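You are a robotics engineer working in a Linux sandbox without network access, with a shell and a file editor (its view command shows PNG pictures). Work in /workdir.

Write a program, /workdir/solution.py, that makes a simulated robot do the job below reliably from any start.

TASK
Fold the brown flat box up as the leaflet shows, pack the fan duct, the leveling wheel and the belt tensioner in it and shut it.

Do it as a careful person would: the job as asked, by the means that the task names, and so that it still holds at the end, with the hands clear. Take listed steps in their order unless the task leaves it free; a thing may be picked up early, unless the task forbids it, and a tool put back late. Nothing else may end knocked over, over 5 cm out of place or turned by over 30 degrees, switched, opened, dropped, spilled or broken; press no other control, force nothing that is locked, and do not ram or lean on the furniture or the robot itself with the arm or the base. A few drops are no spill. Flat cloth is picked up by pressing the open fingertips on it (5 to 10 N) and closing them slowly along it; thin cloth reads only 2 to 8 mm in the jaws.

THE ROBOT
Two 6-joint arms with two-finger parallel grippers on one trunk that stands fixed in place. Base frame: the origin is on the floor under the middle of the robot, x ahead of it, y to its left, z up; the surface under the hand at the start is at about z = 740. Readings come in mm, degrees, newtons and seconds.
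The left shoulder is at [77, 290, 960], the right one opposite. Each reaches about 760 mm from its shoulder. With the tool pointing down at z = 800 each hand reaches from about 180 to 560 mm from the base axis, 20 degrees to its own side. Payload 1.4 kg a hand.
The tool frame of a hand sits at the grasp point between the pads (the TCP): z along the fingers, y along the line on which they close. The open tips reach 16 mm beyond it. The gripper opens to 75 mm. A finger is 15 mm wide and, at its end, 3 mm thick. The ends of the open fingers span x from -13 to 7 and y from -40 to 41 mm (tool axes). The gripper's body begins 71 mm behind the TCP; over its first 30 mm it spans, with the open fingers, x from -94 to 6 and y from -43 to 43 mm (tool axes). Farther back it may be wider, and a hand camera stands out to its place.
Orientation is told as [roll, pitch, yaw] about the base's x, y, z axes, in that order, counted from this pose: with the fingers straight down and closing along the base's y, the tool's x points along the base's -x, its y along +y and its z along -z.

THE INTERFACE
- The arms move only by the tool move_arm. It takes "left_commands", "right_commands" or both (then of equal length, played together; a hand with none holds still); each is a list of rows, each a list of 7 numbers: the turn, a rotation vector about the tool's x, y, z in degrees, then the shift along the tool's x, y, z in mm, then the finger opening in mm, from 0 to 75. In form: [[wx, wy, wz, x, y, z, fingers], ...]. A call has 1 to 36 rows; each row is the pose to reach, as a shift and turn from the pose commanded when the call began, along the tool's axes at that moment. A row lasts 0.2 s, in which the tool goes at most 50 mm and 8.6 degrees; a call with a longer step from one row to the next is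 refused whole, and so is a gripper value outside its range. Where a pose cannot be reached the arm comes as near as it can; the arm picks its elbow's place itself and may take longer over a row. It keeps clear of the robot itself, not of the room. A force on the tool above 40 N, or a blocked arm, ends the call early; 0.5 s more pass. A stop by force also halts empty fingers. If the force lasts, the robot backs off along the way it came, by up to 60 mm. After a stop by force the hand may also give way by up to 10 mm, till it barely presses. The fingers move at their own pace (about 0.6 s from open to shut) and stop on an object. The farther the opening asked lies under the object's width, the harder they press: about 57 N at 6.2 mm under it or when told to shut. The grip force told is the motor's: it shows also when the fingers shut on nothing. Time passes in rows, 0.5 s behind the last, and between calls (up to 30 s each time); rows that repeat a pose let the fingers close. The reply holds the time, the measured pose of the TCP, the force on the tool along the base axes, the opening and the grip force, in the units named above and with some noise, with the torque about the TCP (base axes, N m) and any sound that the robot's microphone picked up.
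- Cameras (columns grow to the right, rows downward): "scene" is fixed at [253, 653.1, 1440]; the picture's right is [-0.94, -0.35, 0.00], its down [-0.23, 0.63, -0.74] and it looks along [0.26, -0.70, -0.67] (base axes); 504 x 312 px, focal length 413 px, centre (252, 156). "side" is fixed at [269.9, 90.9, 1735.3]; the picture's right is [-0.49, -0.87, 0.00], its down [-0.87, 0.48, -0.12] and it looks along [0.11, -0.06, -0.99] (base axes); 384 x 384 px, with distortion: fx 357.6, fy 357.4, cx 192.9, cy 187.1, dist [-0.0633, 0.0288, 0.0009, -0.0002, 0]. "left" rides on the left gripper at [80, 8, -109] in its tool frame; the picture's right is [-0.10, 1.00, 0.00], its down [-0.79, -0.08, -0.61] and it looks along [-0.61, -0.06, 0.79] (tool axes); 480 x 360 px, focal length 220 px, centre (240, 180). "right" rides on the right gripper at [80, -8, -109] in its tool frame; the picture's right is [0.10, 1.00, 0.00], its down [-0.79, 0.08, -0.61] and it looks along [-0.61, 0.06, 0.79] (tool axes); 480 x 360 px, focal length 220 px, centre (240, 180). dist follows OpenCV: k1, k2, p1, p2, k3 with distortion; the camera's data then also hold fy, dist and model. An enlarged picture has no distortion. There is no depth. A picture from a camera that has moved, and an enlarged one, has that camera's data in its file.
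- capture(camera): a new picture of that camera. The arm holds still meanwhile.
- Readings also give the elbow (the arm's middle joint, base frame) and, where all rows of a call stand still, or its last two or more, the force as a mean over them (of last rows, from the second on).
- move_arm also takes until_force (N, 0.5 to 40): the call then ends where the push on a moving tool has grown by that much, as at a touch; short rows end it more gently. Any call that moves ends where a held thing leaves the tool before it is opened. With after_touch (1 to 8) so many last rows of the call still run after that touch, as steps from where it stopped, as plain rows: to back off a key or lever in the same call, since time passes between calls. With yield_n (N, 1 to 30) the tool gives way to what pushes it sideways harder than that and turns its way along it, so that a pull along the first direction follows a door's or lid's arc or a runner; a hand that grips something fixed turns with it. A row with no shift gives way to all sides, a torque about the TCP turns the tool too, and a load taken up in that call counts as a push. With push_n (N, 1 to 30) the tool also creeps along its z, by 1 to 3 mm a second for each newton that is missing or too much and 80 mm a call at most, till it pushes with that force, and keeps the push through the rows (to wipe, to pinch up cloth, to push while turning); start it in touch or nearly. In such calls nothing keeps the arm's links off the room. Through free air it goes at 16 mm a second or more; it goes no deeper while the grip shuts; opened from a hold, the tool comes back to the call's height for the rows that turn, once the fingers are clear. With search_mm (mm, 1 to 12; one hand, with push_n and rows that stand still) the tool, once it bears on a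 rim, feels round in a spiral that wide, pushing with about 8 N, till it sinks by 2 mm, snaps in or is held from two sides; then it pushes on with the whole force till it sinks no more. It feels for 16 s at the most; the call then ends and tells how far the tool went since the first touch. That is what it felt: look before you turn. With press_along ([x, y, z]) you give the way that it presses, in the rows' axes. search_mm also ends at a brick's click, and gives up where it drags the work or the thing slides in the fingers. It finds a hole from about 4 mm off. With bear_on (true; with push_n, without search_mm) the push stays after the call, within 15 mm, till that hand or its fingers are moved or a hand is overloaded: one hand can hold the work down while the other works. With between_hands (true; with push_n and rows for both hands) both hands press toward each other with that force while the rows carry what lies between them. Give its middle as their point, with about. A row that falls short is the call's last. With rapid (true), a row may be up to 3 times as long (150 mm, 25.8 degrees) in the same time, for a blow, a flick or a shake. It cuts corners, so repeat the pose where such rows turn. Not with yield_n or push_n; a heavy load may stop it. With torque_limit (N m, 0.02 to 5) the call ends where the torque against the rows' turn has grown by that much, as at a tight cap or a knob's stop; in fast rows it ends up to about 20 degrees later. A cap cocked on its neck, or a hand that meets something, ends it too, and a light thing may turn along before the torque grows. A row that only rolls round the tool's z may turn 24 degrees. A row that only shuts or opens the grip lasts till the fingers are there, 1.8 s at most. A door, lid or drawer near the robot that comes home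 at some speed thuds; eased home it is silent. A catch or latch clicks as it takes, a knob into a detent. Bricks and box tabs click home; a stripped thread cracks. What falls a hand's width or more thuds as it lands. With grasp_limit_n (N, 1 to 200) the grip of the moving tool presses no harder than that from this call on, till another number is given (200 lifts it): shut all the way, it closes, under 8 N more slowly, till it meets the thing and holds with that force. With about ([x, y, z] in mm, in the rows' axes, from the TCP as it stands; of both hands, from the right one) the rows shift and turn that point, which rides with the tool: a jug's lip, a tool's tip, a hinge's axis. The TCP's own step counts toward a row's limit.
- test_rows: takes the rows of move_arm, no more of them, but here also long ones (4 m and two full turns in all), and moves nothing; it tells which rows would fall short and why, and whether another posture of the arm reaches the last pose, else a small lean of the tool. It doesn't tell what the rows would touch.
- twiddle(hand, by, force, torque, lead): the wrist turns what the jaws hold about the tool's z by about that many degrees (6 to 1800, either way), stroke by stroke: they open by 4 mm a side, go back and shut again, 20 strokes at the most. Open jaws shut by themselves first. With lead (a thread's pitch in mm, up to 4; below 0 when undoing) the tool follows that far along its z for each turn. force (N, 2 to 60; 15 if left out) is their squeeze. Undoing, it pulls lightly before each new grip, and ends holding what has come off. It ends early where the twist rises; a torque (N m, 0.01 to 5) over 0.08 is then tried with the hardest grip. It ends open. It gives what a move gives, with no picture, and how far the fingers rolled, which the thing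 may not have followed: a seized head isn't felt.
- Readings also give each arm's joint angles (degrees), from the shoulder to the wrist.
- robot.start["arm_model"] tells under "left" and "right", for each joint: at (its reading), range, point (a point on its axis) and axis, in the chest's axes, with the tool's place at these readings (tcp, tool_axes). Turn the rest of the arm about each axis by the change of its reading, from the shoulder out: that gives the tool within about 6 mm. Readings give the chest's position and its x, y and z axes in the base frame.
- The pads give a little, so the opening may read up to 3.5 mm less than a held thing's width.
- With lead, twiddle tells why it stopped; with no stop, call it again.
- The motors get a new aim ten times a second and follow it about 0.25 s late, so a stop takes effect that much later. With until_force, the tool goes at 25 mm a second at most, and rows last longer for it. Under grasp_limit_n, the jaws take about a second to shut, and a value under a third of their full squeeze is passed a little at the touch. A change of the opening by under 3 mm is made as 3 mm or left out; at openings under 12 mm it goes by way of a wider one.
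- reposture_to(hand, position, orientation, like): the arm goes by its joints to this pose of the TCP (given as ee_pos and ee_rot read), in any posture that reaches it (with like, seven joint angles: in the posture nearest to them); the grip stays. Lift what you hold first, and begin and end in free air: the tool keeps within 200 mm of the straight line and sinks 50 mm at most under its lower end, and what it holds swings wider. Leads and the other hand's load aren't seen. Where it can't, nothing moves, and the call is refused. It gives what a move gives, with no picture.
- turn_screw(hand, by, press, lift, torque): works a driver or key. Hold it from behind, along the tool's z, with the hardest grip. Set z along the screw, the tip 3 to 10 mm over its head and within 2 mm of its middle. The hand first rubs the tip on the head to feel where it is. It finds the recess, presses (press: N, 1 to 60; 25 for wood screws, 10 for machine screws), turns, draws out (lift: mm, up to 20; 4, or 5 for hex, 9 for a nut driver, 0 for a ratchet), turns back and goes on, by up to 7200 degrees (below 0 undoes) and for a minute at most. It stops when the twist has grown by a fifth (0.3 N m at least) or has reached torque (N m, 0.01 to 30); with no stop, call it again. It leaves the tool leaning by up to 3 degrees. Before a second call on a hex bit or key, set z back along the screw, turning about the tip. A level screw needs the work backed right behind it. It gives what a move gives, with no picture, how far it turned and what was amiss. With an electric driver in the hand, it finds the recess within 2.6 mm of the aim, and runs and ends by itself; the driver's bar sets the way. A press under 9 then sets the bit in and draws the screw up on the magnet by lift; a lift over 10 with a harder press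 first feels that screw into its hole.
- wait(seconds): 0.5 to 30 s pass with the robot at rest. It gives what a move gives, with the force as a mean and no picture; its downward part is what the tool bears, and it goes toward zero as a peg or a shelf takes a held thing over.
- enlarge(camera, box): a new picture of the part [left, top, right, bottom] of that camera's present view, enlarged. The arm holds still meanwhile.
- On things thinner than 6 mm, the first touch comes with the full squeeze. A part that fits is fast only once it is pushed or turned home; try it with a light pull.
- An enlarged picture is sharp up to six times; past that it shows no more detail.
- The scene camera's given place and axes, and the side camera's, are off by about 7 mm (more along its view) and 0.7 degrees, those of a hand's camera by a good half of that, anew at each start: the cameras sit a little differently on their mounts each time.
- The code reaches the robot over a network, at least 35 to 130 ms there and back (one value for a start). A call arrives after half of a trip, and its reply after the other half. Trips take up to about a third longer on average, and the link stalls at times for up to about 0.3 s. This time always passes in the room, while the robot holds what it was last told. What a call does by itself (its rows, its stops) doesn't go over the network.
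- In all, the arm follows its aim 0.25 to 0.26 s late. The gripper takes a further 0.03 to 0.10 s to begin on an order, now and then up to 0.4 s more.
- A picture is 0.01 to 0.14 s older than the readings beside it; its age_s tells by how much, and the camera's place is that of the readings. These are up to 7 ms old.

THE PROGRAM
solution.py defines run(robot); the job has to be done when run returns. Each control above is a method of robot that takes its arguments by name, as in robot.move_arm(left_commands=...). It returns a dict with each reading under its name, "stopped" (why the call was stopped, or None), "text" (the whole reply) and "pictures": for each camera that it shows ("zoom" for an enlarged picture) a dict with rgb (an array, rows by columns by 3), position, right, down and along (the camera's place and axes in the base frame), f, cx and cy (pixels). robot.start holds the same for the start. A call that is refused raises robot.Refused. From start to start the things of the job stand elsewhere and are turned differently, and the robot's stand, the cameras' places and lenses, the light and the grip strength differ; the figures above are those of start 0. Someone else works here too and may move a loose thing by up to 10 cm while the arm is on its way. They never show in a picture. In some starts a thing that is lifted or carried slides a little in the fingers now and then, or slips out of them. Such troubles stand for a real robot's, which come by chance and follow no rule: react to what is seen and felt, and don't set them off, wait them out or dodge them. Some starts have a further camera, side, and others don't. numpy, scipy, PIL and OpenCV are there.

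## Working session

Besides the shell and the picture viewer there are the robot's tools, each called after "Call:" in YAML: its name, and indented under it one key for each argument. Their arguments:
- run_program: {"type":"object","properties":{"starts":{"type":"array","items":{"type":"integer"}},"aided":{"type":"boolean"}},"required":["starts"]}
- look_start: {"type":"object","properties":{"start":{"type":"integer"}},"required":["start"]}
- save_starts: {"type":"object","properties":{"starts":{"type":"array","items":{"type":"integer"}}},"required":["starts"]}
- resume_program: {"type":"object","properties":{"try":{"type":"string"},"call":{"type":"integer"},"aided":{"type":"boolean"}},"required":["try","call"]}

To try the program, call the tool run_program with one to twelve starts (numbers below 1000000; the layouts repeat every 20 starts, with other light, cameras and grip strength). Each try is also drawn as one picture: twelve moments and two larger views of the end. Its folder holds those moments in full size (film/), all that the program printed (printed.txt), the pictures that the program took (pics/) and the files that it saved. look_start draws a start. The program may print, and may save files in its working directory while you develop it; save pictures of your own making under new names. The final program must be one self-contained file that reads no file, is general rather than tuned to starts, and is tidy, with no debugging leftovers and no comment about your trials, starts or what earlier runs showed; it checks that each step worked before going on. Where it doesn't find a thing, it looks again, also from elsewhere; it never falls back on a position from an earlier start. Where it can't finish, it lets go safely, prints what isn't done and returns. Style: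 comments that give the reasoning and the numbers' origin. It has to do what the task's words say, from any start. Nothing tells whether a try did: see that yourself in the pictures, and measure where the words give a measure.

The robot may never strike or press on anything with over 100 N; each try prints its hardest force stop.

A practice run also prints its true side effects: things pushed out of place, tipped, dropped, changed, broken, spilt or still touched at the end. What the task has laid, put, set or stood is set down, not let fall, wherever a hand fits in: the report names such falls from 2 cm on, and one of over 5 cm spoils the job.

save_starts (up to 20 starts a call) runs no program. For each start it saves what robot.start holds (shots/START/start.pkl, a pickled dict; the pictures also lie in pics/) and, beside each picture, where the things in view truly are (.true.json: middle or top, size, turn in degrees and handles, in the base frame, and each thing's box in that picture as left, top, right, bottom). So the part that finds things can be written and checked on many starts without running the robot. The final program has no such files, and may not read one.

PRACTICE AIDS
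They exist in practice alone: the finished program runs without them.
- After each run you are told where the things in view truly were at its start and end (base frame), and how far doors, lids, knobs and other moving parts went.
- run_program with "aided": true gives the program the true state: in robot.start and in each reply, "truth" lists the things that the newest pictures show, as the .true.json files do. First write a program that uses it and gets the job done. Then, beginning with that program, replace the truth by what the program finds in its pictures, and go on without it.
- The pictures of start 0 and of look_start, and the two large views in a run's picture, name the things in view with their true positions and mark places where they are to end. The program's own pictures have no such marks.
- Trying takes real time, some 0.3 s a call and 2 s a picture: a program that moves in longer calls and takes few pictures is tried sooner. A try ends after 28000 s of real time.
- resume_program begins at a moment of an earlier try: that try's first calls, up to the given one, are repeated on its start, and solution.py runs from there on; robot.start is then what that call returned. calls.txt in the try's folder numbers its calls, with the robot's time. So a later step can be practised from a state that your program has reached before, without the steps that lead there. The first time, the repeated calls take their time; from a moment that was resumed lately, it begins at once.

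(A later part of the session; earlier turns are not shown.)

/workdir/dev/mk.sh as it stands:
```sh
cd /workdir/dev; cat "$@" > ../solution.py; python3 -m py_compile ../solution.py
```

```bash
cd /workdir; ls; ls src runs; cat src/mk.sh; wc -l src/*; cat src/a_geo.py src/b_arm.py
```

```text
__pycache__
dev
mos.py
pics
runs
shots
solution.py
src
start0
tr.py
v
runs:
002_start0
003_start0
004_start0
005_start0
006_start0
007_start0
008_start0
009_start0
010_start0
011_start0
012_start0
013_start0
014_start0
015_start0
016_start0
017_start0
018_start0
019_start0
020_start0
021_start0
022_start0
023_start0
024_start0

src:
a_geo.py
b_arm.py
c_box.py
mk.sh
x_job.py
y_run.py
z_dev.py
zz_main.py
# usage: mk.sh RESUME STOP
cd /workdir/src; (cat a_geo.py b_arm.py c_box.py z_dev.py x_job.py y_run.py; echo "RESUME = $1; STOP = '$2'; QUIET = False"; cat zz_main.py) > ../solution.py; python3 -m py_compile ../solution.py
   78 src/a_geo.py
  117 src/b_arm.py
   66 src/c_box.py
    2 src/mk.sh
  195 src/x_job.py
    6 src/y_run.py
   28 src/z_dev.py
   28 src/zz_main.py
  520 total
import cv2
import numpy as np
from scipy.spatial.transform import Rotation

X, Y, Z = np.eye(3)
DOWN = np.diag([-1.0, 1.0, -1.0])       # the tool's axes with the fingers straight down
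HANDS = ('left', 'right')
OTHER = {'left': 'right', 'right': 'left'}
TABLE = 740.0
TIP = 16.0                              # the fingertips lie this far beyond the TCP


class Trouble(Exception):
    """A step did not work and trying again did not help."""


# ---------------------------------------------------------------- geometry

def unit(v):
    v = np.asarray(v, float)
    return v / np.linalg.norm(v)


def cos_sin(deg):
    return np.cos(np.radians(deg)), np.sin(np.radians(deg))


def turn(vector):
    """Rotation matrix of a rotation vector in degrees."""
    return cv2.Rodrigues(np.radians(np.asarray(vector, float)))[0]


def rot(axis, deg):
    return turn(unit(axis) * deg)


def turn_of(R):
    """Rotation vector, in degrees, of a rotation matrix."""
    return np.degrees(Rotation.from_matrix(R).as_rotvec())


def pose(p=(0, 0, 0), R=np.eye(3)):
    T = np.eye(4)
    T[:3, :3], T[:3, 3] = R, p
    return T


def inv(T):
    return pose(-T[:3, :3].T @ T[:3, 3], T[:3, :3].T)


def apply(T, p):
    return np.asarray(p, float) @ T[:3, :3].T + T[:3, 3]


def blend(A, B, s):
    return pose(A[:3, 3] + s * (B[:3, 3] - A[:3, 3]), A[:3, :3] @ turn(s * turn_of(A[:3, :3].T @ B[:3, :3])))


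def frame(z, x):
    z = unit(z)
    x = unit(np.asarray(x, float) - z * np.dot(x, z))
    return np.column_stack([x, np.cross(z, x), z])


def on_table(x, y, yaw):
    return pose([x, y, TABLE], rot(Z, yaw))


def yaw_of(T):
    return np.degrees(np.arctan2(T[1, 0], T[0, 0]))


def leaning(toward, deg, yaw=0.0):
    """Tool axes: fingers down and turned by yaw, then the wrist tipped toward a level direction."""
    return rot(np.cross(Z, toward), deg) @ rot(Z, yaw) @ DOWN


# ---------------------------------------------------------------- the arms

JOINTS = [0, 1, 3, 4, 5, 6]                         # the third joint never moves
STIFFNESS = np.array([75, 75, 75, 13, 12, 12.0])    # N m/rad: torque over lag of each joint


class Arm:
    """Kinematics of one arm, and the command that makes its soft joints give a wanted force."""

    def __init__(self, start, hand):
        model = start['arm_model'][hand]
        self.chest = pose(start['chest position'], np.array(start['chest axes']).T)
        self.zero = np.array(model['at'])[JOINTS]
        self.range = np.array(model['range'])[JOINTS]
        self.points = np.array(model['point'])[JOINTS]
        self.axes = np.array([unit(model['axis'][j]) for j in JOINTS])
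        self.tool = pose(model['tcp'], frame(model['tool_axes'][2], model['tool_axes'][0]))

    def forward(self, q):
        """Tool pose and Jacobian (mm and rad per rad) at the joint angles q."""
        T, points, axes = self.chest, [], []
        for point, axis, angle in zip(self.points, self.axes, q - self.zero):
            points.append(apply(T, point))
            axes.append(T[:3, :3] @ axis)
            R = turn(axis * angle)
            T = T @ pose(point - R @ point, R)
        T = T @ self.tool
        return T, np.vstack([np.cross(axes, T[:3, 3] - np.array(points)).T, np.array(axes).T])

    def solve(self, T, q):
        """Joint angles for the pose T, starting from q, and by how many mm they miss it."""
        weight = np.array([1, 1, 1, 200, 200, 200.0])
        for _ in range(60):
            now, J = self.forward(q)
            error = np.r_[T[:3, 3] - now[:3, 3], np.radians(turn_of(T[:3, :3] @ now[:3, :3].T))] * weight
            if np.linalg.norm(error) < 0.05:
                break
            J = J * weight[:, None]
            step = np.degrees(np.linalg.solve(J.T @ J + 25 * np.eye(6), J.T @ error))
            q = np.clip(q + step * min(1, 20 / np.abs(step).max()), self.range[:, 0], self.range[:, 1])
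        return q, np.linalg.norm(error)

    def posture(self, T):
        """Elbow-up joint angles for the pose T, and by how many mm they miss it."""
        wrist = apply(inv(self.chest) @ T, [-44, 0, -200]) - self.points[0]
        heading = -np.degrees(np.arctan2(wrist[1], wrist[0]))
        return min((self.solve(T, np.array([heading, 20, 88, 70, 90, roll])) for roll in (0, 80, -80)),
                   key=lambda found: round(found[1]))

    def pushing(self, T, force, q):
        """The pose to command so that the tool rests at T while its tips push with this force."""
        q, _ = self.solve(T, q)
        J = self.forward(q)[1]
        torque = J.T @ np.r_[force, np.cross(TIP * T[:3, 2], force)] / 1000
        return self.forward(q + np.degrees(torque / STIFFNESS))[0]


class Hands:
    """Moves both hands through absolute poses and keeps the last readings."""

    def __init__(self, robot):
        self.robot, self.last = robot, robot.start
        self.arm = {h: Arm(robot.start, h) for h in HANDS}
        self.command = {h: self.read(h) for h in HANDS}
        self.gap = {h: self.last[h + '_finger_gap'] for h in HANDS}

    def read(self, hand):
        roll, pitch, yaw = self.last[hand + '_ee_rot']
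        return pose(self.last[hand + '_ee_pos'], rot(Z, yaw) @ rot(Y, pitch) @ rot(X, roll) @ DOWN)

    def joints(self, hand):
        return np.array(self.last[hand + '_joint angles'])[JOINTS]

    def go(self, paths, mm=30.0, deg=7.0, rest=0, **options):
        """Play {hand: [(pose, opening), ...]} together; tells whether the hands got through."""
        count = max(map(len, paths.values()))
        paths = {h: [(self.command[h], self.gap[h])] + p + p[-1:] * (count - len(p)) for h, p in paths.items()}
        rows = {h: [] for h in paths}
        for i in range(count):
            steps = [inv(p[i][0]) @ p[i + 1][0] for p in paths.values()]
            n = max(int(np.ceil(max(np.linalg.norm(S[:3, 3]) / mm, np.linalg.norm(turn_of(S[:3, :3])) / deg, 0.5)))
                    for S in steps)
            for h, p in paths.items():
                (A, a), (B, b) = p[i:i + 2]
                rows[h] += [(blend(A, B, k / n), a + (b - a) * k / n) for k in range(1, n + 1)]
        rows = {h: r + r[-1:] * rest for h, r in rows.items()}
        for first in range(0, len(next(iter(rows.values()))), 36):
            part = {h: r[first:first + 36] for h, r in rows.items()}
            commands = {h + '_commands': [self.row(h, *row) for row in r] for h, r in part.items()}
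            self.last = self.robot.move_arm(**commands, **options)
            for h, r in part.items():
                self.command[h], self.gap[h] = r[-1]
            short = [k for k in self.last if 'out of reach' in k]
            if self.last['stopped'] or short:
                print('  move cut short:', self.last['stopped'] or self.last[short[0]])
                # A stop makes the measured poses the commanded ones, for both hands.
                for h in HANDS if self.last['stopped'] else paths:
                    self.command[h] = self.read(h)
                return False
        return True

    def way_to(self, hand, T, gap):
        """A free way to the pose T. It is even in the joints, so the wrist never winds the wrong way round."""
        arm, start = self.arm[hand], self.command[hand]
        first, last = arm.solve(start, self.joints(hand))[0], arm.posture(T)[0]
        path = []
        for s in np.linspace(0, 1, 7)[1:-1]:
            step = arm.forward(first + s * (last - first))[0]
            step[2, 3] = max(step[2, 3], start[2, 3] + s * (T[2, 3] - start[2, 3]))
            path.append((step, self.gap[hand] + s * (gap - self.gap[hand])))
        return path + [(T, gap)]

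    def row(self, hand, T, gap):
        step = inv(self.command[hand]) @ T
        return [float(v) for v in (*turn_of(step[:3, :3]), *step[:3, 3], np.clip(gap, 0, 75))]
```

```bash
cd /workdir; cat src/c_box.py src/x_job.py src/y_run.py src/z_dev.py src/zz_main.py
```

```text
# ---------------------------------------------------------------- the box
# Box frame: origin on the table under the middle of the bottom, x toward the lid, z up.
# The outlines (mm) were measured in close pictures of the flat blank.

CARD = 3.0
SPRING_BACK = 25.0      # degrees that a crease gives back when it is let go
CREASE = 1.7            # N mm that each mm of a crease's length takes to yield


def both_halves(half):
    return half + [(x, -y) for x, y in half[::-1]]


def blank():
    """name: (parent, point on the crease, direction from the crease to the free edge, outline)."""
    panels = {
        'bottom': (None, (0, 0), (1, 0), both_halves([(-66.5, 81.5), (66.5, 81.5)])),
        'front wall': ('bottom', (-66.5, 0), (-1, 0), both_halves([(-109.7, 83), (-66.5, 83)])),
        'wall top': ('front wall', (-109.7, 0), (-1, 0), both_halves([(-116.2, 79), (-109.7, 79)])),
        'inner wall': ('wall top', (-116.2, 0), (-1, 0), both_halves(
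            [(-158, 28), (-160.5, 28), (-160.5, 61), (-158, 61), (-158, 77), (-116.2, 79)])),
        'back wall': ('bottom', (66.5, 0), (1, 0), both_halves([(66.5, 81.5), (110, 81.5)])),
        'lid': ('back wall', (110, 0), (1, 0), both_halves([(110, 77), (233, 77)])),
        'lid flap': ('lid', (233, 0), (1, 0), both_halves([(233, 71.5), (268, 60)])),
    }
    for hand, s in zip(HANDS, (1, -1)):
        def mirrored(*points):
            return [(x, s * y) for x, y in points][::s]
        side = hand + ' side'
        panels[side] = ('bottom', (0, s * 81.5), (0, s), mirrored((-63, 81.5), (-63, 125), (63.3, 125), (63.3, 81.5)))
        panels[hand + ' front ear'] = (side, (-63, s * 104), (-1, 0), mirrored(
            (-119.5, 85), (-119.5, 113), (-101.5, 123), (-63, 123), (-63, 85)))
        panels[hand + ' back ear'] = (side, (63.3, s * 104), (1, 0), mirrored(
            (63.3, 85), (63.3, 123), (95, 123), (114, 112), (114, 85)))
        panels[hand + ' lid wing'] = ('lid', (171.5, s * 77), (0, s), mirrored(
            (117, 77), (124, 92), (138, 104), (156, 111.5), (213.5, 111.5), (226, 77)))
    return panels


PANELS = blank()
CREASES = [name for name in PANELS if name != 'bottom']


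def crease_frame(name):
    """In the flat blank: origin on the crease, x toward the free edge, z out of the inner face."""
    _, point, out, _ = PANELS[name]
    return pose([*point, CARD / 2], frame(Z, [*out, 0]))


CREASE_FRAME = {name: crease_frame(name) for name in PANELS}


def folded(angles):
    """For each panel, the motion from its place in the flat blank to its place at these angles."""
    motion = {'bottom': np.eye(4)}
    for name in CREASES:
        C = CREASE_FRAME[name]
        motion[name] = motion[PANELS[name][0]] @ C @ pose(R=turn(-Y * angles.get(name, 0.0))) @ inv(C)
    return motion


def panel_frame(name, angles):
    """The crease frame of a panel, carried along to where the panel stands at these angles."""
    return folded(angles)[name] @ CREASE_FRAME[name]


SIDE = {'left': 1, 'right': -1}
HOLD = 24.0
class Job:
    def __init__(self, robot):
        self.robot, self.hands = robot, Hands(robot)
        self.box, self.angles = robot.box, {}

    def look(self, pics=HANDS):
        r = self.robot
        for h in pics: r.capture(camera=h)
        c = r.start['pictures']['scene']; d = apply(self.box, [40, 0, 30]) - c['position']
        u = c['cx'] + c['f'] * (d @ c['right']) / (d @ c['along']); v = c['cy'] + c['f'] * (d @ c['down']) / (d @ c['along'])
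        u = np.clip(u, 130, 374); v = np.clip(v, 81, 231)
        r.enlarge(camera='scene', box=[int(u - 130), int(v - 80), int(u + 130), int(v + 80)])
        self.box, self.angles = r.box, dict(r.angles)
    def rep(self, tag, h=None, finger=0):
        o = ''
        if h: o = '%s%s' % (self.tip(h, finger).round().astype(int), (-self.box[:3, :3].T @ self.hands.last[h + '_force']).round().astype(int))
        print(tag, '#%d' % self.robot.n, o, self.robot.short())
    def tip(self, hand, finger=0):
        return apply(inv(self.box) @ self.hands.read(hand), [0, finger * self.hands.last[hand + '_finger_gap'] / 2, TIP])
    def aim(self, hand, tip, R, force=(0, 0, 0), gap=0.0, finger=0):
        T = self.box @ pose(np.asarray(tip, float) - R @ [0, finger * gap / 2, TIP], R)
        return self.hands.arm[hand].pushing(T, self.box[:3, :3] @ force, self.hands.joints(hand)), gap
    def go(self, paths, **k):
        if not self.hands.go(paths, **k): raise Trouble('cut')
    def steer(self, hand, points, trim, gain=0.8, **k):
        # points: (tip, R, force, gap, finger); trim is updated in place
        self.go({hand: [self.aim(hand, np.add(p[0], trim), *p[1:]) for p in points]}, **{'mm': 10, **k})
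        last = points[-1]
        e = np.array(last[0]) - self.tip(hand, last[4] if len(last) > 4 else 0)
        trim += gain * e
        trim *= min(1, 30 / max(np.linalg.norm(trim), 1e-6))
        return e
    def need(self, name, lo):
        if self.robot.angles[name] < lo: raise Trouble(name)
    def travel(self, **goals):
        self.go({h: self.hands.way_to(h, *g) for h, g in goals.items()}, mm=45, deg=8)
    def park(self, hand):
        return pose([300, SIDE[hand] * 230 + 130, 930], DOWN), 30.0
    def carry(self, goal):
        a = self.angles['left side']
        P = panel_frame('left side', self.angles)
        R = leaning(Y, 90 - a)
        p = apply(P, [24, 0, 0])
        A = lambda dz, g: self.aim('left', p - R[:, 2] * dz, R, gap=g)
        self.travel(right=self.park('right'), left=A(55, 40))
        self.go({'left': [A(0, 40), A(0, 0)]}, rest=2); self.rep('grip', 'left')
        start = self.box; path = []
        for s in np.linspace(0, 1, 8)[1:]:
            self.box = blend(start, goal, s); path.append(A(0, 0))
        self.go({'left': path}, mm=20, deg=6); self.rep('carried', 'left')
        self.go({'left': [A(0, 30)] * 2 + [A(70, 30)]}); self.look(); self.rep('free')

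    def swing(self, crease, angles, panel, r, off, moment, inward=0.0, along=0.0):
        p = apply(panel_frame(panel, angles), [r, along, -off])
        C = panel_frame(crease, angles); axis = -C[:3, 1]
        radius = p - C[:3, 3]; radius -= axis * (radius @ axis)
        return p, moment * np.cross(axis, radius) / (radius @ radius) - inward * unit(radius)

    def drag(self, goal, yaw=0):
        R = leaning(Y, 0, yaw)
        A = lambda z, F=(0, 0, 0): self.aim('left', [0, 0, z], R, F, 75)
        self.go({'left': [A(80), A(8), A(3, [0, 0, -15])]})
        start = self.box; path = []
        for s in np.linspace(0, 1, 6)[1:]:
            self.box = blend(start, goal, s); path.append(A(3, [0, 0, -15]))
        self.go({'left': path}, mm=15, deg=5)
        self.go({'left': [A(3), A(80)]}); self.look(()); self.rep('drag')

    def lever(self, hand, top):
        s, other = SIDE[hand], OTHER[hand]
        H = lambda z, F=0, back=0: self.aim(other, [0, -s * 96, z], leaning(-s * Y, 25), [0, s * back, -F])
        W = lambda y, z, F=(0, 0, 0): self.aim(hand, [0, s * y, z], leaning(s * Y, 12), np.multiply(F, [1, s, 1]), 50, s)
        self.go({other: [H(70)], hand: [W(140, 70)]})
        self.go({other: self.land(H, HOLD), hand: [W(138, 14), W(138, 7), W(138, 0, [0, 0, -4])]})
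        N = 12
        def arc(a, N=N):
            c, n = cos_sin(a); ft = min(0.12 * a, 2) + 1
            return W(-86 + 206 * c, 3 + 206 * n, [0, -N * c - ft * n, -N * n + ft * c])
        self.go({other: [H(3, HOLD), H(3, HOLD, 4)], hand: [W(124, 0, [0, -4, -4]), W(120, 0, [0, -N, -4])]}, mm=12)
        self.go({hand: [arc(a) for a in np.linspace(0, top, 10)]}, mm=12); self.robot.wait(seconds=3); self.rep('lever', hand, s)
        self.go({hand: [arc(a) for a in np.linspace(top, 20, 4)] + [arc(12, 3), W(140, 55)]}, mm=25)
        self.go({other: [H(8), H(70)]}); self.look(); self.rep('free')

    def holder(self, hand, xy, toward, yaw, lean=25):
        return lambda z, F=0, push=(0, 0, 0): self.aim(hand, [*xy, z], leaning(toward, lean, yaw), np.array(push, float) - F * Z)

    def bearing(self, crease, angles, panel, edge, r, R, moment):
        P = panel_frame(panel, angles)
        out, _, inward = -R[:, 2] @ P[:3, :3]
        slope = np.clip(inward / max(out, 0.1) + 0.17, 0, 1)
        contact = np.interp(slope, [0, 0.2], [r, edge])
        F = self.swing(crease, angles, panel, contact, 0, moment)[1]
        F -= P[:3, 0] * np.linalg.norm(F) * slope * 0.6
        tip = apply(P, [r, 0, -4 - (edge - r) * slope])
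        tip[2] = max(tip[2], 10)
        return tip, R, F

    def side_up(self, hand):
        s, other, name = SIDE[hand], OTHER[hand], hand + ' side'
        H = self.holder(other, [0, -s * 15], -s * Y, 0)
        R = leaning(s * Y, 33)
        W = lambda y, z: self.aim(hand, [0, s * y, z], R)
        a0 = self.angles[name]
        def arc(a):
            k = np.clip((a - a0) / 14, 0, 1)
            return self.bearing(name, {name: a}, name, 43.5, np.interp(a, [100, 135], [27, 31]), leaning(s * Y, np.interp(a, [45, 80, 105, 140], [33, 14, 12, 30])), k * np.interp(a, [35, 60, 75, 90], [150, 250, 250, 175]))
        self.go({other: [H(70)], hand: [W(140, 70)]})
        self.go({other: self.land(H, HOLD) + [H(3, HOLD, [0, 3 * s, 0])], hand: [W(138, 24)] * 4 + [W(135, 10), W(125, 10), W(114, 10)]}); self.rep('under', hand)
        trim = np.zeros(3)
        for A in ((a0 + 8, 40, 55, 65, 75), (90, 105, 118), (133, 148), (156,)):
            e = self.steer(hand, [arc(a) for a in A], trim, np.array([0, 0.4 * (A[-1] > 80), 0.8])); self.rep('%d %s %s' % (A[-1], e.round(), trim.round()), hand)
        self.robot.wait(seconds=3)
        self.go({hand: [W(70, 30), W(90, 40), W(115, 45), W(115, 70)], other: [H(3, HOLD)] * 4}, mm=25)
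        self.go({other: [H(8), H(70)]}); self.look(); self.rep('free'); self.need(name, 70)

    def land(self, H, F):
        return [H(14), H(8), H(4, F / 4), H(3, F / 2), H(3, F * 0.8), H(3, F)]

    def ears_in(self, hand, end):
        s, other = SIDE[hand], OTHER[hand]      # the left hand works at the back (+x), the right at the front
        H = self.holder(other, [-48, 15], -X, -90, 32) if s > 0 else self.holder(other, [25, 25], X, -90)
        depth = np.linspace(0, 26, 5)
        shape = np.array([[x, y * (2.3 + 0.17 * d), -d] for d in depth for x in (7, -5 - 1.1 * d) for y in (1, -1)])
        for which in HANDS[::-1]:
            name = '%s %s ear' % (which, end)
            def arc(a, load=1.0, clear=0):
                angles = {**self.angles, name: a}
                inward = panel_frame(name, angles)[:3, 2]
                toward = (s * X * (10 if s > 0 else 22) - 12 * inward) * [1, 1, 0]
                R = leaning(toward, np.linalg.norm(toward), 0 if s > 0 else SIDE[which] * min(a, 75))
                p, F = self.swing(name, angles, name, 34, 1.5 + clear, 55 * load * min(a / 30, 1))
                finger = shape @ R.T
                weight = np.exp(finger @ inward / 2.0)
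                tip = p - (weight @ finger / weight.sum()) * [1, 1, 0]
                tip[2] = p[2] - 5
                return tip, R, F
            p0, R, _ = arc(0, 0, 12)
            if which == 'right':
                self.travel(**{other: H(70), hand: self.aim(hand, [*p0[:2], 75], R)})
                self.go({other: self.land(H, 14)})
            else: self.travel(**{hand: self.aim(hand, [*p0[:2], 75], R)})
            self.go({hand: [self.aim(hand, p0, R)]})
            trim = np.zeros(3)
            for A in ((0, 20, 40, 60), (80, 100, 120), (137, 152)):
                e = self.steer(hand, [arc(a) for a in A], trim, 0.6, mm=14); self.rep('%d %s' % (A[-1], e.round()), hand)
            self.robot.wait(seconds=2.5)
            self.look((hand,)); self.rep('held')
            p1, R, _ = arc(140, 0, 10)
            self.go({hand: [self.aim(hand, p1, R), self.aim(hand, [*p1[:2], 75], R)]}, mm=25)
        self.go({other: [H(8), H(70)]}); self.look(); self.rep('free')

    def front_lift(self):
        H = self.holder('left', [25, 25], X, -90)
        R = leaning(-X, 12, -90)
        W = lambda p, F=(0, 0, 0): self.aim('right', p, R, F, 50, -1)
        self.travel(left=H(70), right=W([-175, 0, 70]))
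        self.go({'left': self.land(H, HOLD), 'right': [W([-173, 0, 14]), W([-173, 0, 7]), W([-173, 0, 0], [0, 0, -4])]})
        N = 14
        self.go({'left': [H(3, HOLD), H(3, HOLD, [-5, 0, 0])], 'right': [W([-158, 0, 0], [4, 0, -4]), W([-153, 0, 0], [N, 0, -4])]}, mm=12); self.rep('push', 'right', -1)
        def arc(a, N=N):
            b = 0.7 * min(a, 14)
            p, F = self.swing('front wall', {'front wall': a, 'wall top': b, 'inner wall': b}, 'inner wall', 38, 0, 280 * min(a / 14, 1) + 90, N)
            return W(p + [0, 0, 1.5], F)
        for A in ((0, 5, 10), (15, 20), (25, 30), (35, 40)):
            self.go({'right': [arc(a) for a in A]}, mm=8); self.rep(A[-1], 'right', -1)
        self.robot.wait(seconds=2)
        self.go({'right': [arc(30, 8), W([-160, 0, 45]), W([-178, 0, 50])]}, mm=20); self.look(); self.rep('off')

    def front_over(self):
        H = self.holder('left', [25, 25], X, -90)
        R = leaning(-X, 33, -90)
        W = lambda p, F=(0, 0, 0), R=R, g=0: self.aim('right', p, R, F, g, 1)
        a0 = self.angles['front wall']
        self.go({'right': [W([-178, 0, 50]), W([-178, 0, 50]), W([-172, 0, 10]), W([-148, 0, 10])], 'left': [H(3, HOLD, [-3, 0, 0])]}); self.rep('under', 'right', 1)
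        def arc(a):
            k = np.clip((a - a0) / 14, 0, 1)
            return *self.bearing('front wall', {'front wall': a, 'wall top': 8 * k, 'inner wall': 8 * k}, 'inner wall', 42, 26, leaning(-X, np.interp(a, [30, 70], [33, 20]), -90), 230 * k), 0, 1
        trim = np.zeros(3)
        for A in ((a0 + 6, 30), (45, 60), (75, 88)):
            e = self.steer('right', [arc(a) for a in A], trim); self.rep('%d %s' % (A[-1], e.round()), 'right', 1)
        self.need('front wall', 65)
        def over(T, g, lean):
            P = panel_frame('inner wall', {'front wall': 90, 'wall top': T / 2, 'inner wall': T / 2})
            F = P[:3, 2] * 8 * min(T / 28, 1); F[0] = max(F[0], 0)
            return apply(P, [28, 0, -2.5]), leaning(-X, lean, -90), F, g, 1
        for seq in (((25, 0, 20), (40, 10, 20)), ((55, 25, 20), (70, 45, 18)), ((85, 58, 16), (100, 58, 14)), ((110, 45, 12), (120, 38, 10)), ((135, 31, 8),), ((150, 24, 6),), ((165, 15, 4),), ((180, 0, 3),)):
            if seq[-1][0] > 120: trim[:2] = 0
            e = self.steer('right', [over(*v) for v in seq], trim, mm=8, deg=3, rest=1); self.rep('%d %s g%d' % (seq[-1][0], e.round(), self.hands.last['right_finger_gap']), 'right', 1)
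        self.look(('right',))
        R = leaning(-X, 3, -90)
        self.go({'right': [self.aim('right', [-63, 0, 15], R, gap=30), self.aim('right', [-63, 0, 80], R, gap=30)], 'left': [H(3, HOLD), H(3, HOLD)]}, mm=15)
        self.go({'left': [H(8), H(70)]}); self.look(); self.rep('free')

def stages(j):
    return [('drag', lambda: j.drag(on_table(340, 158, -3))), ('leverR', lambda: j.lever('right', 47)), ('leverL', lambda: j.lever('left', 50)),
        ('sideL', lambda: j.side_up('left')), ('sideR', lambda: j.side_up('right')),
        ('turn', lambda: j.carry(on_table(335, 170, 80))),
        ('earsB', lambda: j.ears_in('left', 'back')), ('earsF', lambda: j.ears_in('right', 'front')),
        ('flift', j.front_lift), ('fover', j.front_over)]
import pickle, os
np.set_printoptions(precision=1, suppress=True, linewidth=200)
SHORT={'left side':'LS','right side':'RS','front wall':'FW','wall top':'WT','inner wall':'IW','back wall':'BW','lid':'LID','lid flap':'LF','left front ear':'LFE','right front ear':'RFE','left back ear':'LBE','right back ear':'RBE','left lid wing':'LW','right lid wing':'RW'}
class Spy:
    """dev only: counts calls, logs everything, keeps the truth"""
    def __init__(s, robot):
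        s.r, s.start, s.Refused = robot, robot.start, robot.Refused
        s.n, s.log, s.angles, s.box, s.things = 0, [], {}, None, {}
        s.note(robot.start); s.last = robot.start
    def note(s, r):
        s.fresh = []
        for t in r.get('truth') or []:
            s.things[t['name']] = t
            if 'now' in t: s.angles[t['name'][15:]] = t['now']; s.fresh.append(t['name'][15:])
            if t['name'] == 'brown flat box': s.box = on_table(*t['centre'][:2], t['yaw'] + 90); s.tilt = t['tilt']
    def __getattr__(s, k):
        f = getattr(s.r, k)
        def call(**kw):
            r = f(**kw); s.n += 1; s.note(r)
            if 'left_ee_pos' in r: s.last = r
            s.log.append(dict(n=s.n, call=k, kw=kw, reply=r, last={a: b for a, b in s.last.items() if a not in ('pictures', 'truth', 'text')}))
            for key in r:
                if any(w in key for w in ('sound', 'hear', 'micro', 'left the', 'slip')): print('  ~', s.n, key, r[key])
            return r
        return call
    def short(s):
        if s.box is None: return ''
        return 'box %d %d %d t%d ' % (*s.box[:2, 3], yaw_of(s.box), s.tilt) + ' '.join('%s %.0f' % (SHORT[k], s.angles[k]) for k in SHORT if k in s.fresh and abs(s.angles[k]) > 2.5)
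def run(robot):
    ck = None
    if RESUME:
        ck = pickle.load(open('/workdir/runs/%s/ck_%s.pkl' % RESUME, 'rb'))
        st = dict(ck['start']); st.update({k: v for k, v in robot.start.items() if k != 'pictures'})
        class R:
            def __getattr__(s, k): return st if k == 'start' else getattr(robot, k)
        spy = Spy(R()); spy.n = ck['n']; spy.angles = ck['angles']; spy.box = ck['box']; spy.tilt = 0
    else: spy = Spy(robot)
    j = Job(spy)
    if ck:
        j.hands.command, j.hands.gap, j.hands.last = ck['command'], ck['gap'], ck['last']
        for k, v in ck['job'].items(): setattr(j, k, v)
    on = not RESUME
    try:
        for name, f in stages(j):
            if RESUME and name == RESUME[1]: on = True
            if not on: continue
            pickle.dump(dict(start=spy.start, n=spy.n, angles=spy.angles, box=spy.box, command=j.hands.command, gap=j.hands.gap, last=j.hands.last,
                job={k: v for k, v in vars(j).items() if k not in ('robot', 'hands', 'eyes')}), open('ck_%s.pkl' % name, 'wb'))
            print('==', name, 'call', spy.n, 't', j.hands.last['time_s'])
            f()
            if name == STOP: break
    except Trouble as e:
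        print('TROUBLE', e, spy.short())
    finally:
        pickle.dump(spy.log, open('log.pkl', 'wb'))
        print('.' * 3000 if QUIET else '')
```

```bash
cd /workdir; ls runs/024_start0 runs/024_start0/film | head -50; ls v pics start0/pics dev; cat dev/plan.py | head -80; cat dev/s2.py | head -40
```

```text
runs/024_start0:
calls.txt
ck_earsB.pkl
ck_earsF.pkl
ck_flift.pkl
ck_fover.pkl
ck_sideL.pkl
ck_sideR.pkl
ck_turn.pkl
film
film.png
log.pkl
pics
printed.txt
solution.py

runs/024_start0/film:
00_0s.png
01_19s.png
02_33s.png
03_51s.png
04_62s.png
05_80s.png
06_91s.png
07_111s.png
08_125s.png
09_151s.png
10_168s.png
11_190s.png
dev:
bot0.py
e1.py
e2.py
e3.py
e4.py
ex0.py
g1.py
g2.py
lib0.py
mk.sh
plan.py
q.py
s1.py
s2.py
s3.py
top.py

pics:

start0/pics:
000_left.json
000_left.png
000_right.json
000_right.png
000_scene.json
000_scene.png
000_side.json
000_side.png

v:
a.png
all_left.png
all_right.png
all_scene.png
all_side.png
b.png
s1a.txt
s1b.txt
top.png
import pickle, itertools
for f in ('a_geo','b_arm','c_box'): exec(open('/workdir/src/%s.py'%f).read())
np.set_printoptions(precision=1, suppress=True, linewidth=200)
st=pickle.load(open('/workdir/shots/0/start.pkl','rb'))
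ARM={h:Arm(st,h) for h in HANDS}
def grid(name,step=5):
    o=np.array(PANELS[name][3],np.float32)
    lo,hi=o.min(0),o.max(0)
    g=np.array([(x,y) for x in np.arange(lo[0],hi[0],step) for y in np.arange(lo[1],hi[1],step) if cv2.pointPolygonTest(o,(float(x),float(y)),False)>=0])
    e=np.vstack([a+(b-a)*np.linspace(0,1,int(np.linalg.norm(b-a)/3)+2)[:,None] for a,b in zip(o,np.roll(o,1,0))])
    g=np.vstack([g,e]); return np.c_[g,np.full(len(g),1.5)]
GRID={n:grid(n) for n in PANELS}
def inside(p,gap,m=0):
    x,y,d=p[:,0],np.abs(p[:,1]),16-p[:,2]
    t=np.interp(d,[0,30,70],[2.3,7.5,25])
    fin=(d>-m)&(d<87)&(x<7+m)&(x>np.maximum(-98,-5-1.3*d)-m*1.4)&(y>gap/2-m)&(y<gap/2+t+m)
    body=(d>85-m)&(d<150)&(x>-94-m)&(x<6+m)&(y<44+m)
    wr=(d>=150)&(d<290)&(np.hypot(x+44,y)<42+m)
    cam=(d>105-m)&(d<145+m)&(x>0)&(x<100+m)&(y<np.where(x>55,28,14)+m)
    return fin|body|wr|cam
def hull(gap):
    g=np.stack(np.meshgrid(np.arange(-100,105,8.),np.arange(-64,65,8.),16-np.arange(0,290,8.)),-1).reshape(-1,3)
    g=g[inside(g,gap,2)&~inside(g,gap,-10)]
    return np.vstack([g,[[x,s*(gap/2+1),16] for x in(-5,7) for s in (1,-1)]])
HULL={g:hull(g) for g in (0,40,75)}
def hits(T,gap,box,ang,skip=(),m=3):
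    M=folded(ang); Ti=inv(T)@box
    out=[n for n in PANELS if n not in skip and inside(apply(Ti@M[n],GRID[n]),gap,m).any()]
    P=apply(T,HULL[min(HULL,key=lambda g:abs(g-gap))][:-4])
    if P[:,2].min()<742 : out.append('table')
    if ((P[:,0]<175)&(P[:,2]<790)).any(): out.append('slab')
    for y in (300,-300):
        if ((np.hypot(P[:,0]-60,P[:,1]-y)<85)&(P[:,2]<1010)).any(): out.append('base')
    return out
def links(hand,q):
    a=ARM[hand]; T=a.chest; pts=[]
    for point,axis,angle in zip(a.points,a.axes,q-a.zero):
        pts.append(apply(T,point)); R=turn(axis*angle); T=T@pose(point-R@point,R)
    return np.array(pts)
def cloud(hand,T,q,gap):
    L=links(hand,q); s=np.linspace(0,1,10)[:,None]
    arm=np.vstack([L[1]+(L[2]-L[1])*s,L[2]+(L[3]-L[2])*s])
    return apply(T,HULL[min(HULL,key=lambda g:abs(g-gap))][::3]),arm
from scipy.spatial.distance import cdist
def apart(A,B):
    return min(cdist(A[0],B[0]).min(),cdist(A[0],B[1]).min()-38,cdist(A[1],B[0]).min()-38,cdist(A[1],B[1]).min()-76)
def ik(hand,T,q=None):
    a=ARM[hand]
    if q is None:
        w=apply(T,[-44,0,-200]); s=1 if hand=='left' else -1
        j1=-np.degrees(np.arctan2(w[1]-s*300,w[0]-60)); best=None
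        for j7 in (0,80,-80):
            q0=np.array([j1,20,88,70,90,j7]); r=a.solve(T,q0)
            if best is None or r[1]<best[1]: best=r
            if r[1]<0.3: break
        q,e=best
    else: q,e=a.solve(T,q)
    marg=np.minimum(q-a.range[:,0],a.range[:,1]-q)
    L=links(hand,q); reach=np.linalg.norm(L[3]-L[1])
    return q,e,marg.min(),reach
exec(open('/workdir/dev/plan.py').read())
def grip(tip,w,flip):
    w=unit([*w,0]); return pose(np.array([*tip,1.5])+w*16,frame(-w,flip*np.cross(Z,w)))
def check(tag,hand,seq,gap=3,holder=None,skip=()):
    q=None; out=''; mm=99; rr=0; dd=999; H=set()
    for box,ang,T in seq:
        q1,e,m,reach=ik(hand,T,q); q=q1 if e<1 else None
        h=hits(T,gap,box,ang,skip=skip,m=1); H|=set(h)
        out+='x' if e>1 else 'c' if h else '#'; mm=min(mm,m); rr=max(rr,reach)
        if holder is not None: dd=min(dd,apart(cloud(hand,T,q1,gap),holder))
    print('  %-22s %s margin %.0f reach %.0f apart %.0f %s'%(tag,out,mm,rr,dd,H or ''))
def hold(hand,box,ang,xy,toward,lean,yaw):
    R=leaning(unit([*toward,0]),lean,yaw); T=box@pose(np.array([*xy,3])-R@[0,0,16],R)
    q,e,m,reach=ik(hand,T); print('  holder',xy,'err %.0f margin %.0f reach %.0f'%(e,m,reach),hits(T,0,box,ang,skip=('bottom','front wall','inner wall','wall top') if ang.get('front wall',0)<10 else ('bottom',)))
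    return cloud(hand,T,q,0)
def tw(box,ang,name,G,angles):
    return [(box,{**ang,name:a},box@folded({**ang,name:a})[name]@G) for a in angles]
if __name__=='__main__':
  for cx,cy,th in ((335,170,80),(315,255,80)):
    print(cx,cy,th); box=on_table(cx,cy,th); ang={'left side':82,'right side':82}
    for s,side in ((1,'left'),(-1,'right')):
      for e,end in ((1,'back'),(-1,'front')):
        name='%s %s ear'%(side,end)
        Hd=hold('right',box,ang,(-135,-s*50 if e<0 else 0),(-1,0),35,-90)
        for flip in (1,-1):
            check(name+' %d'%flip,'left',tw(box,ang,name,grip((e*92,s*107),(0,s),flip),range(0,151,15)),holder=Hd,skip=(name,))
```

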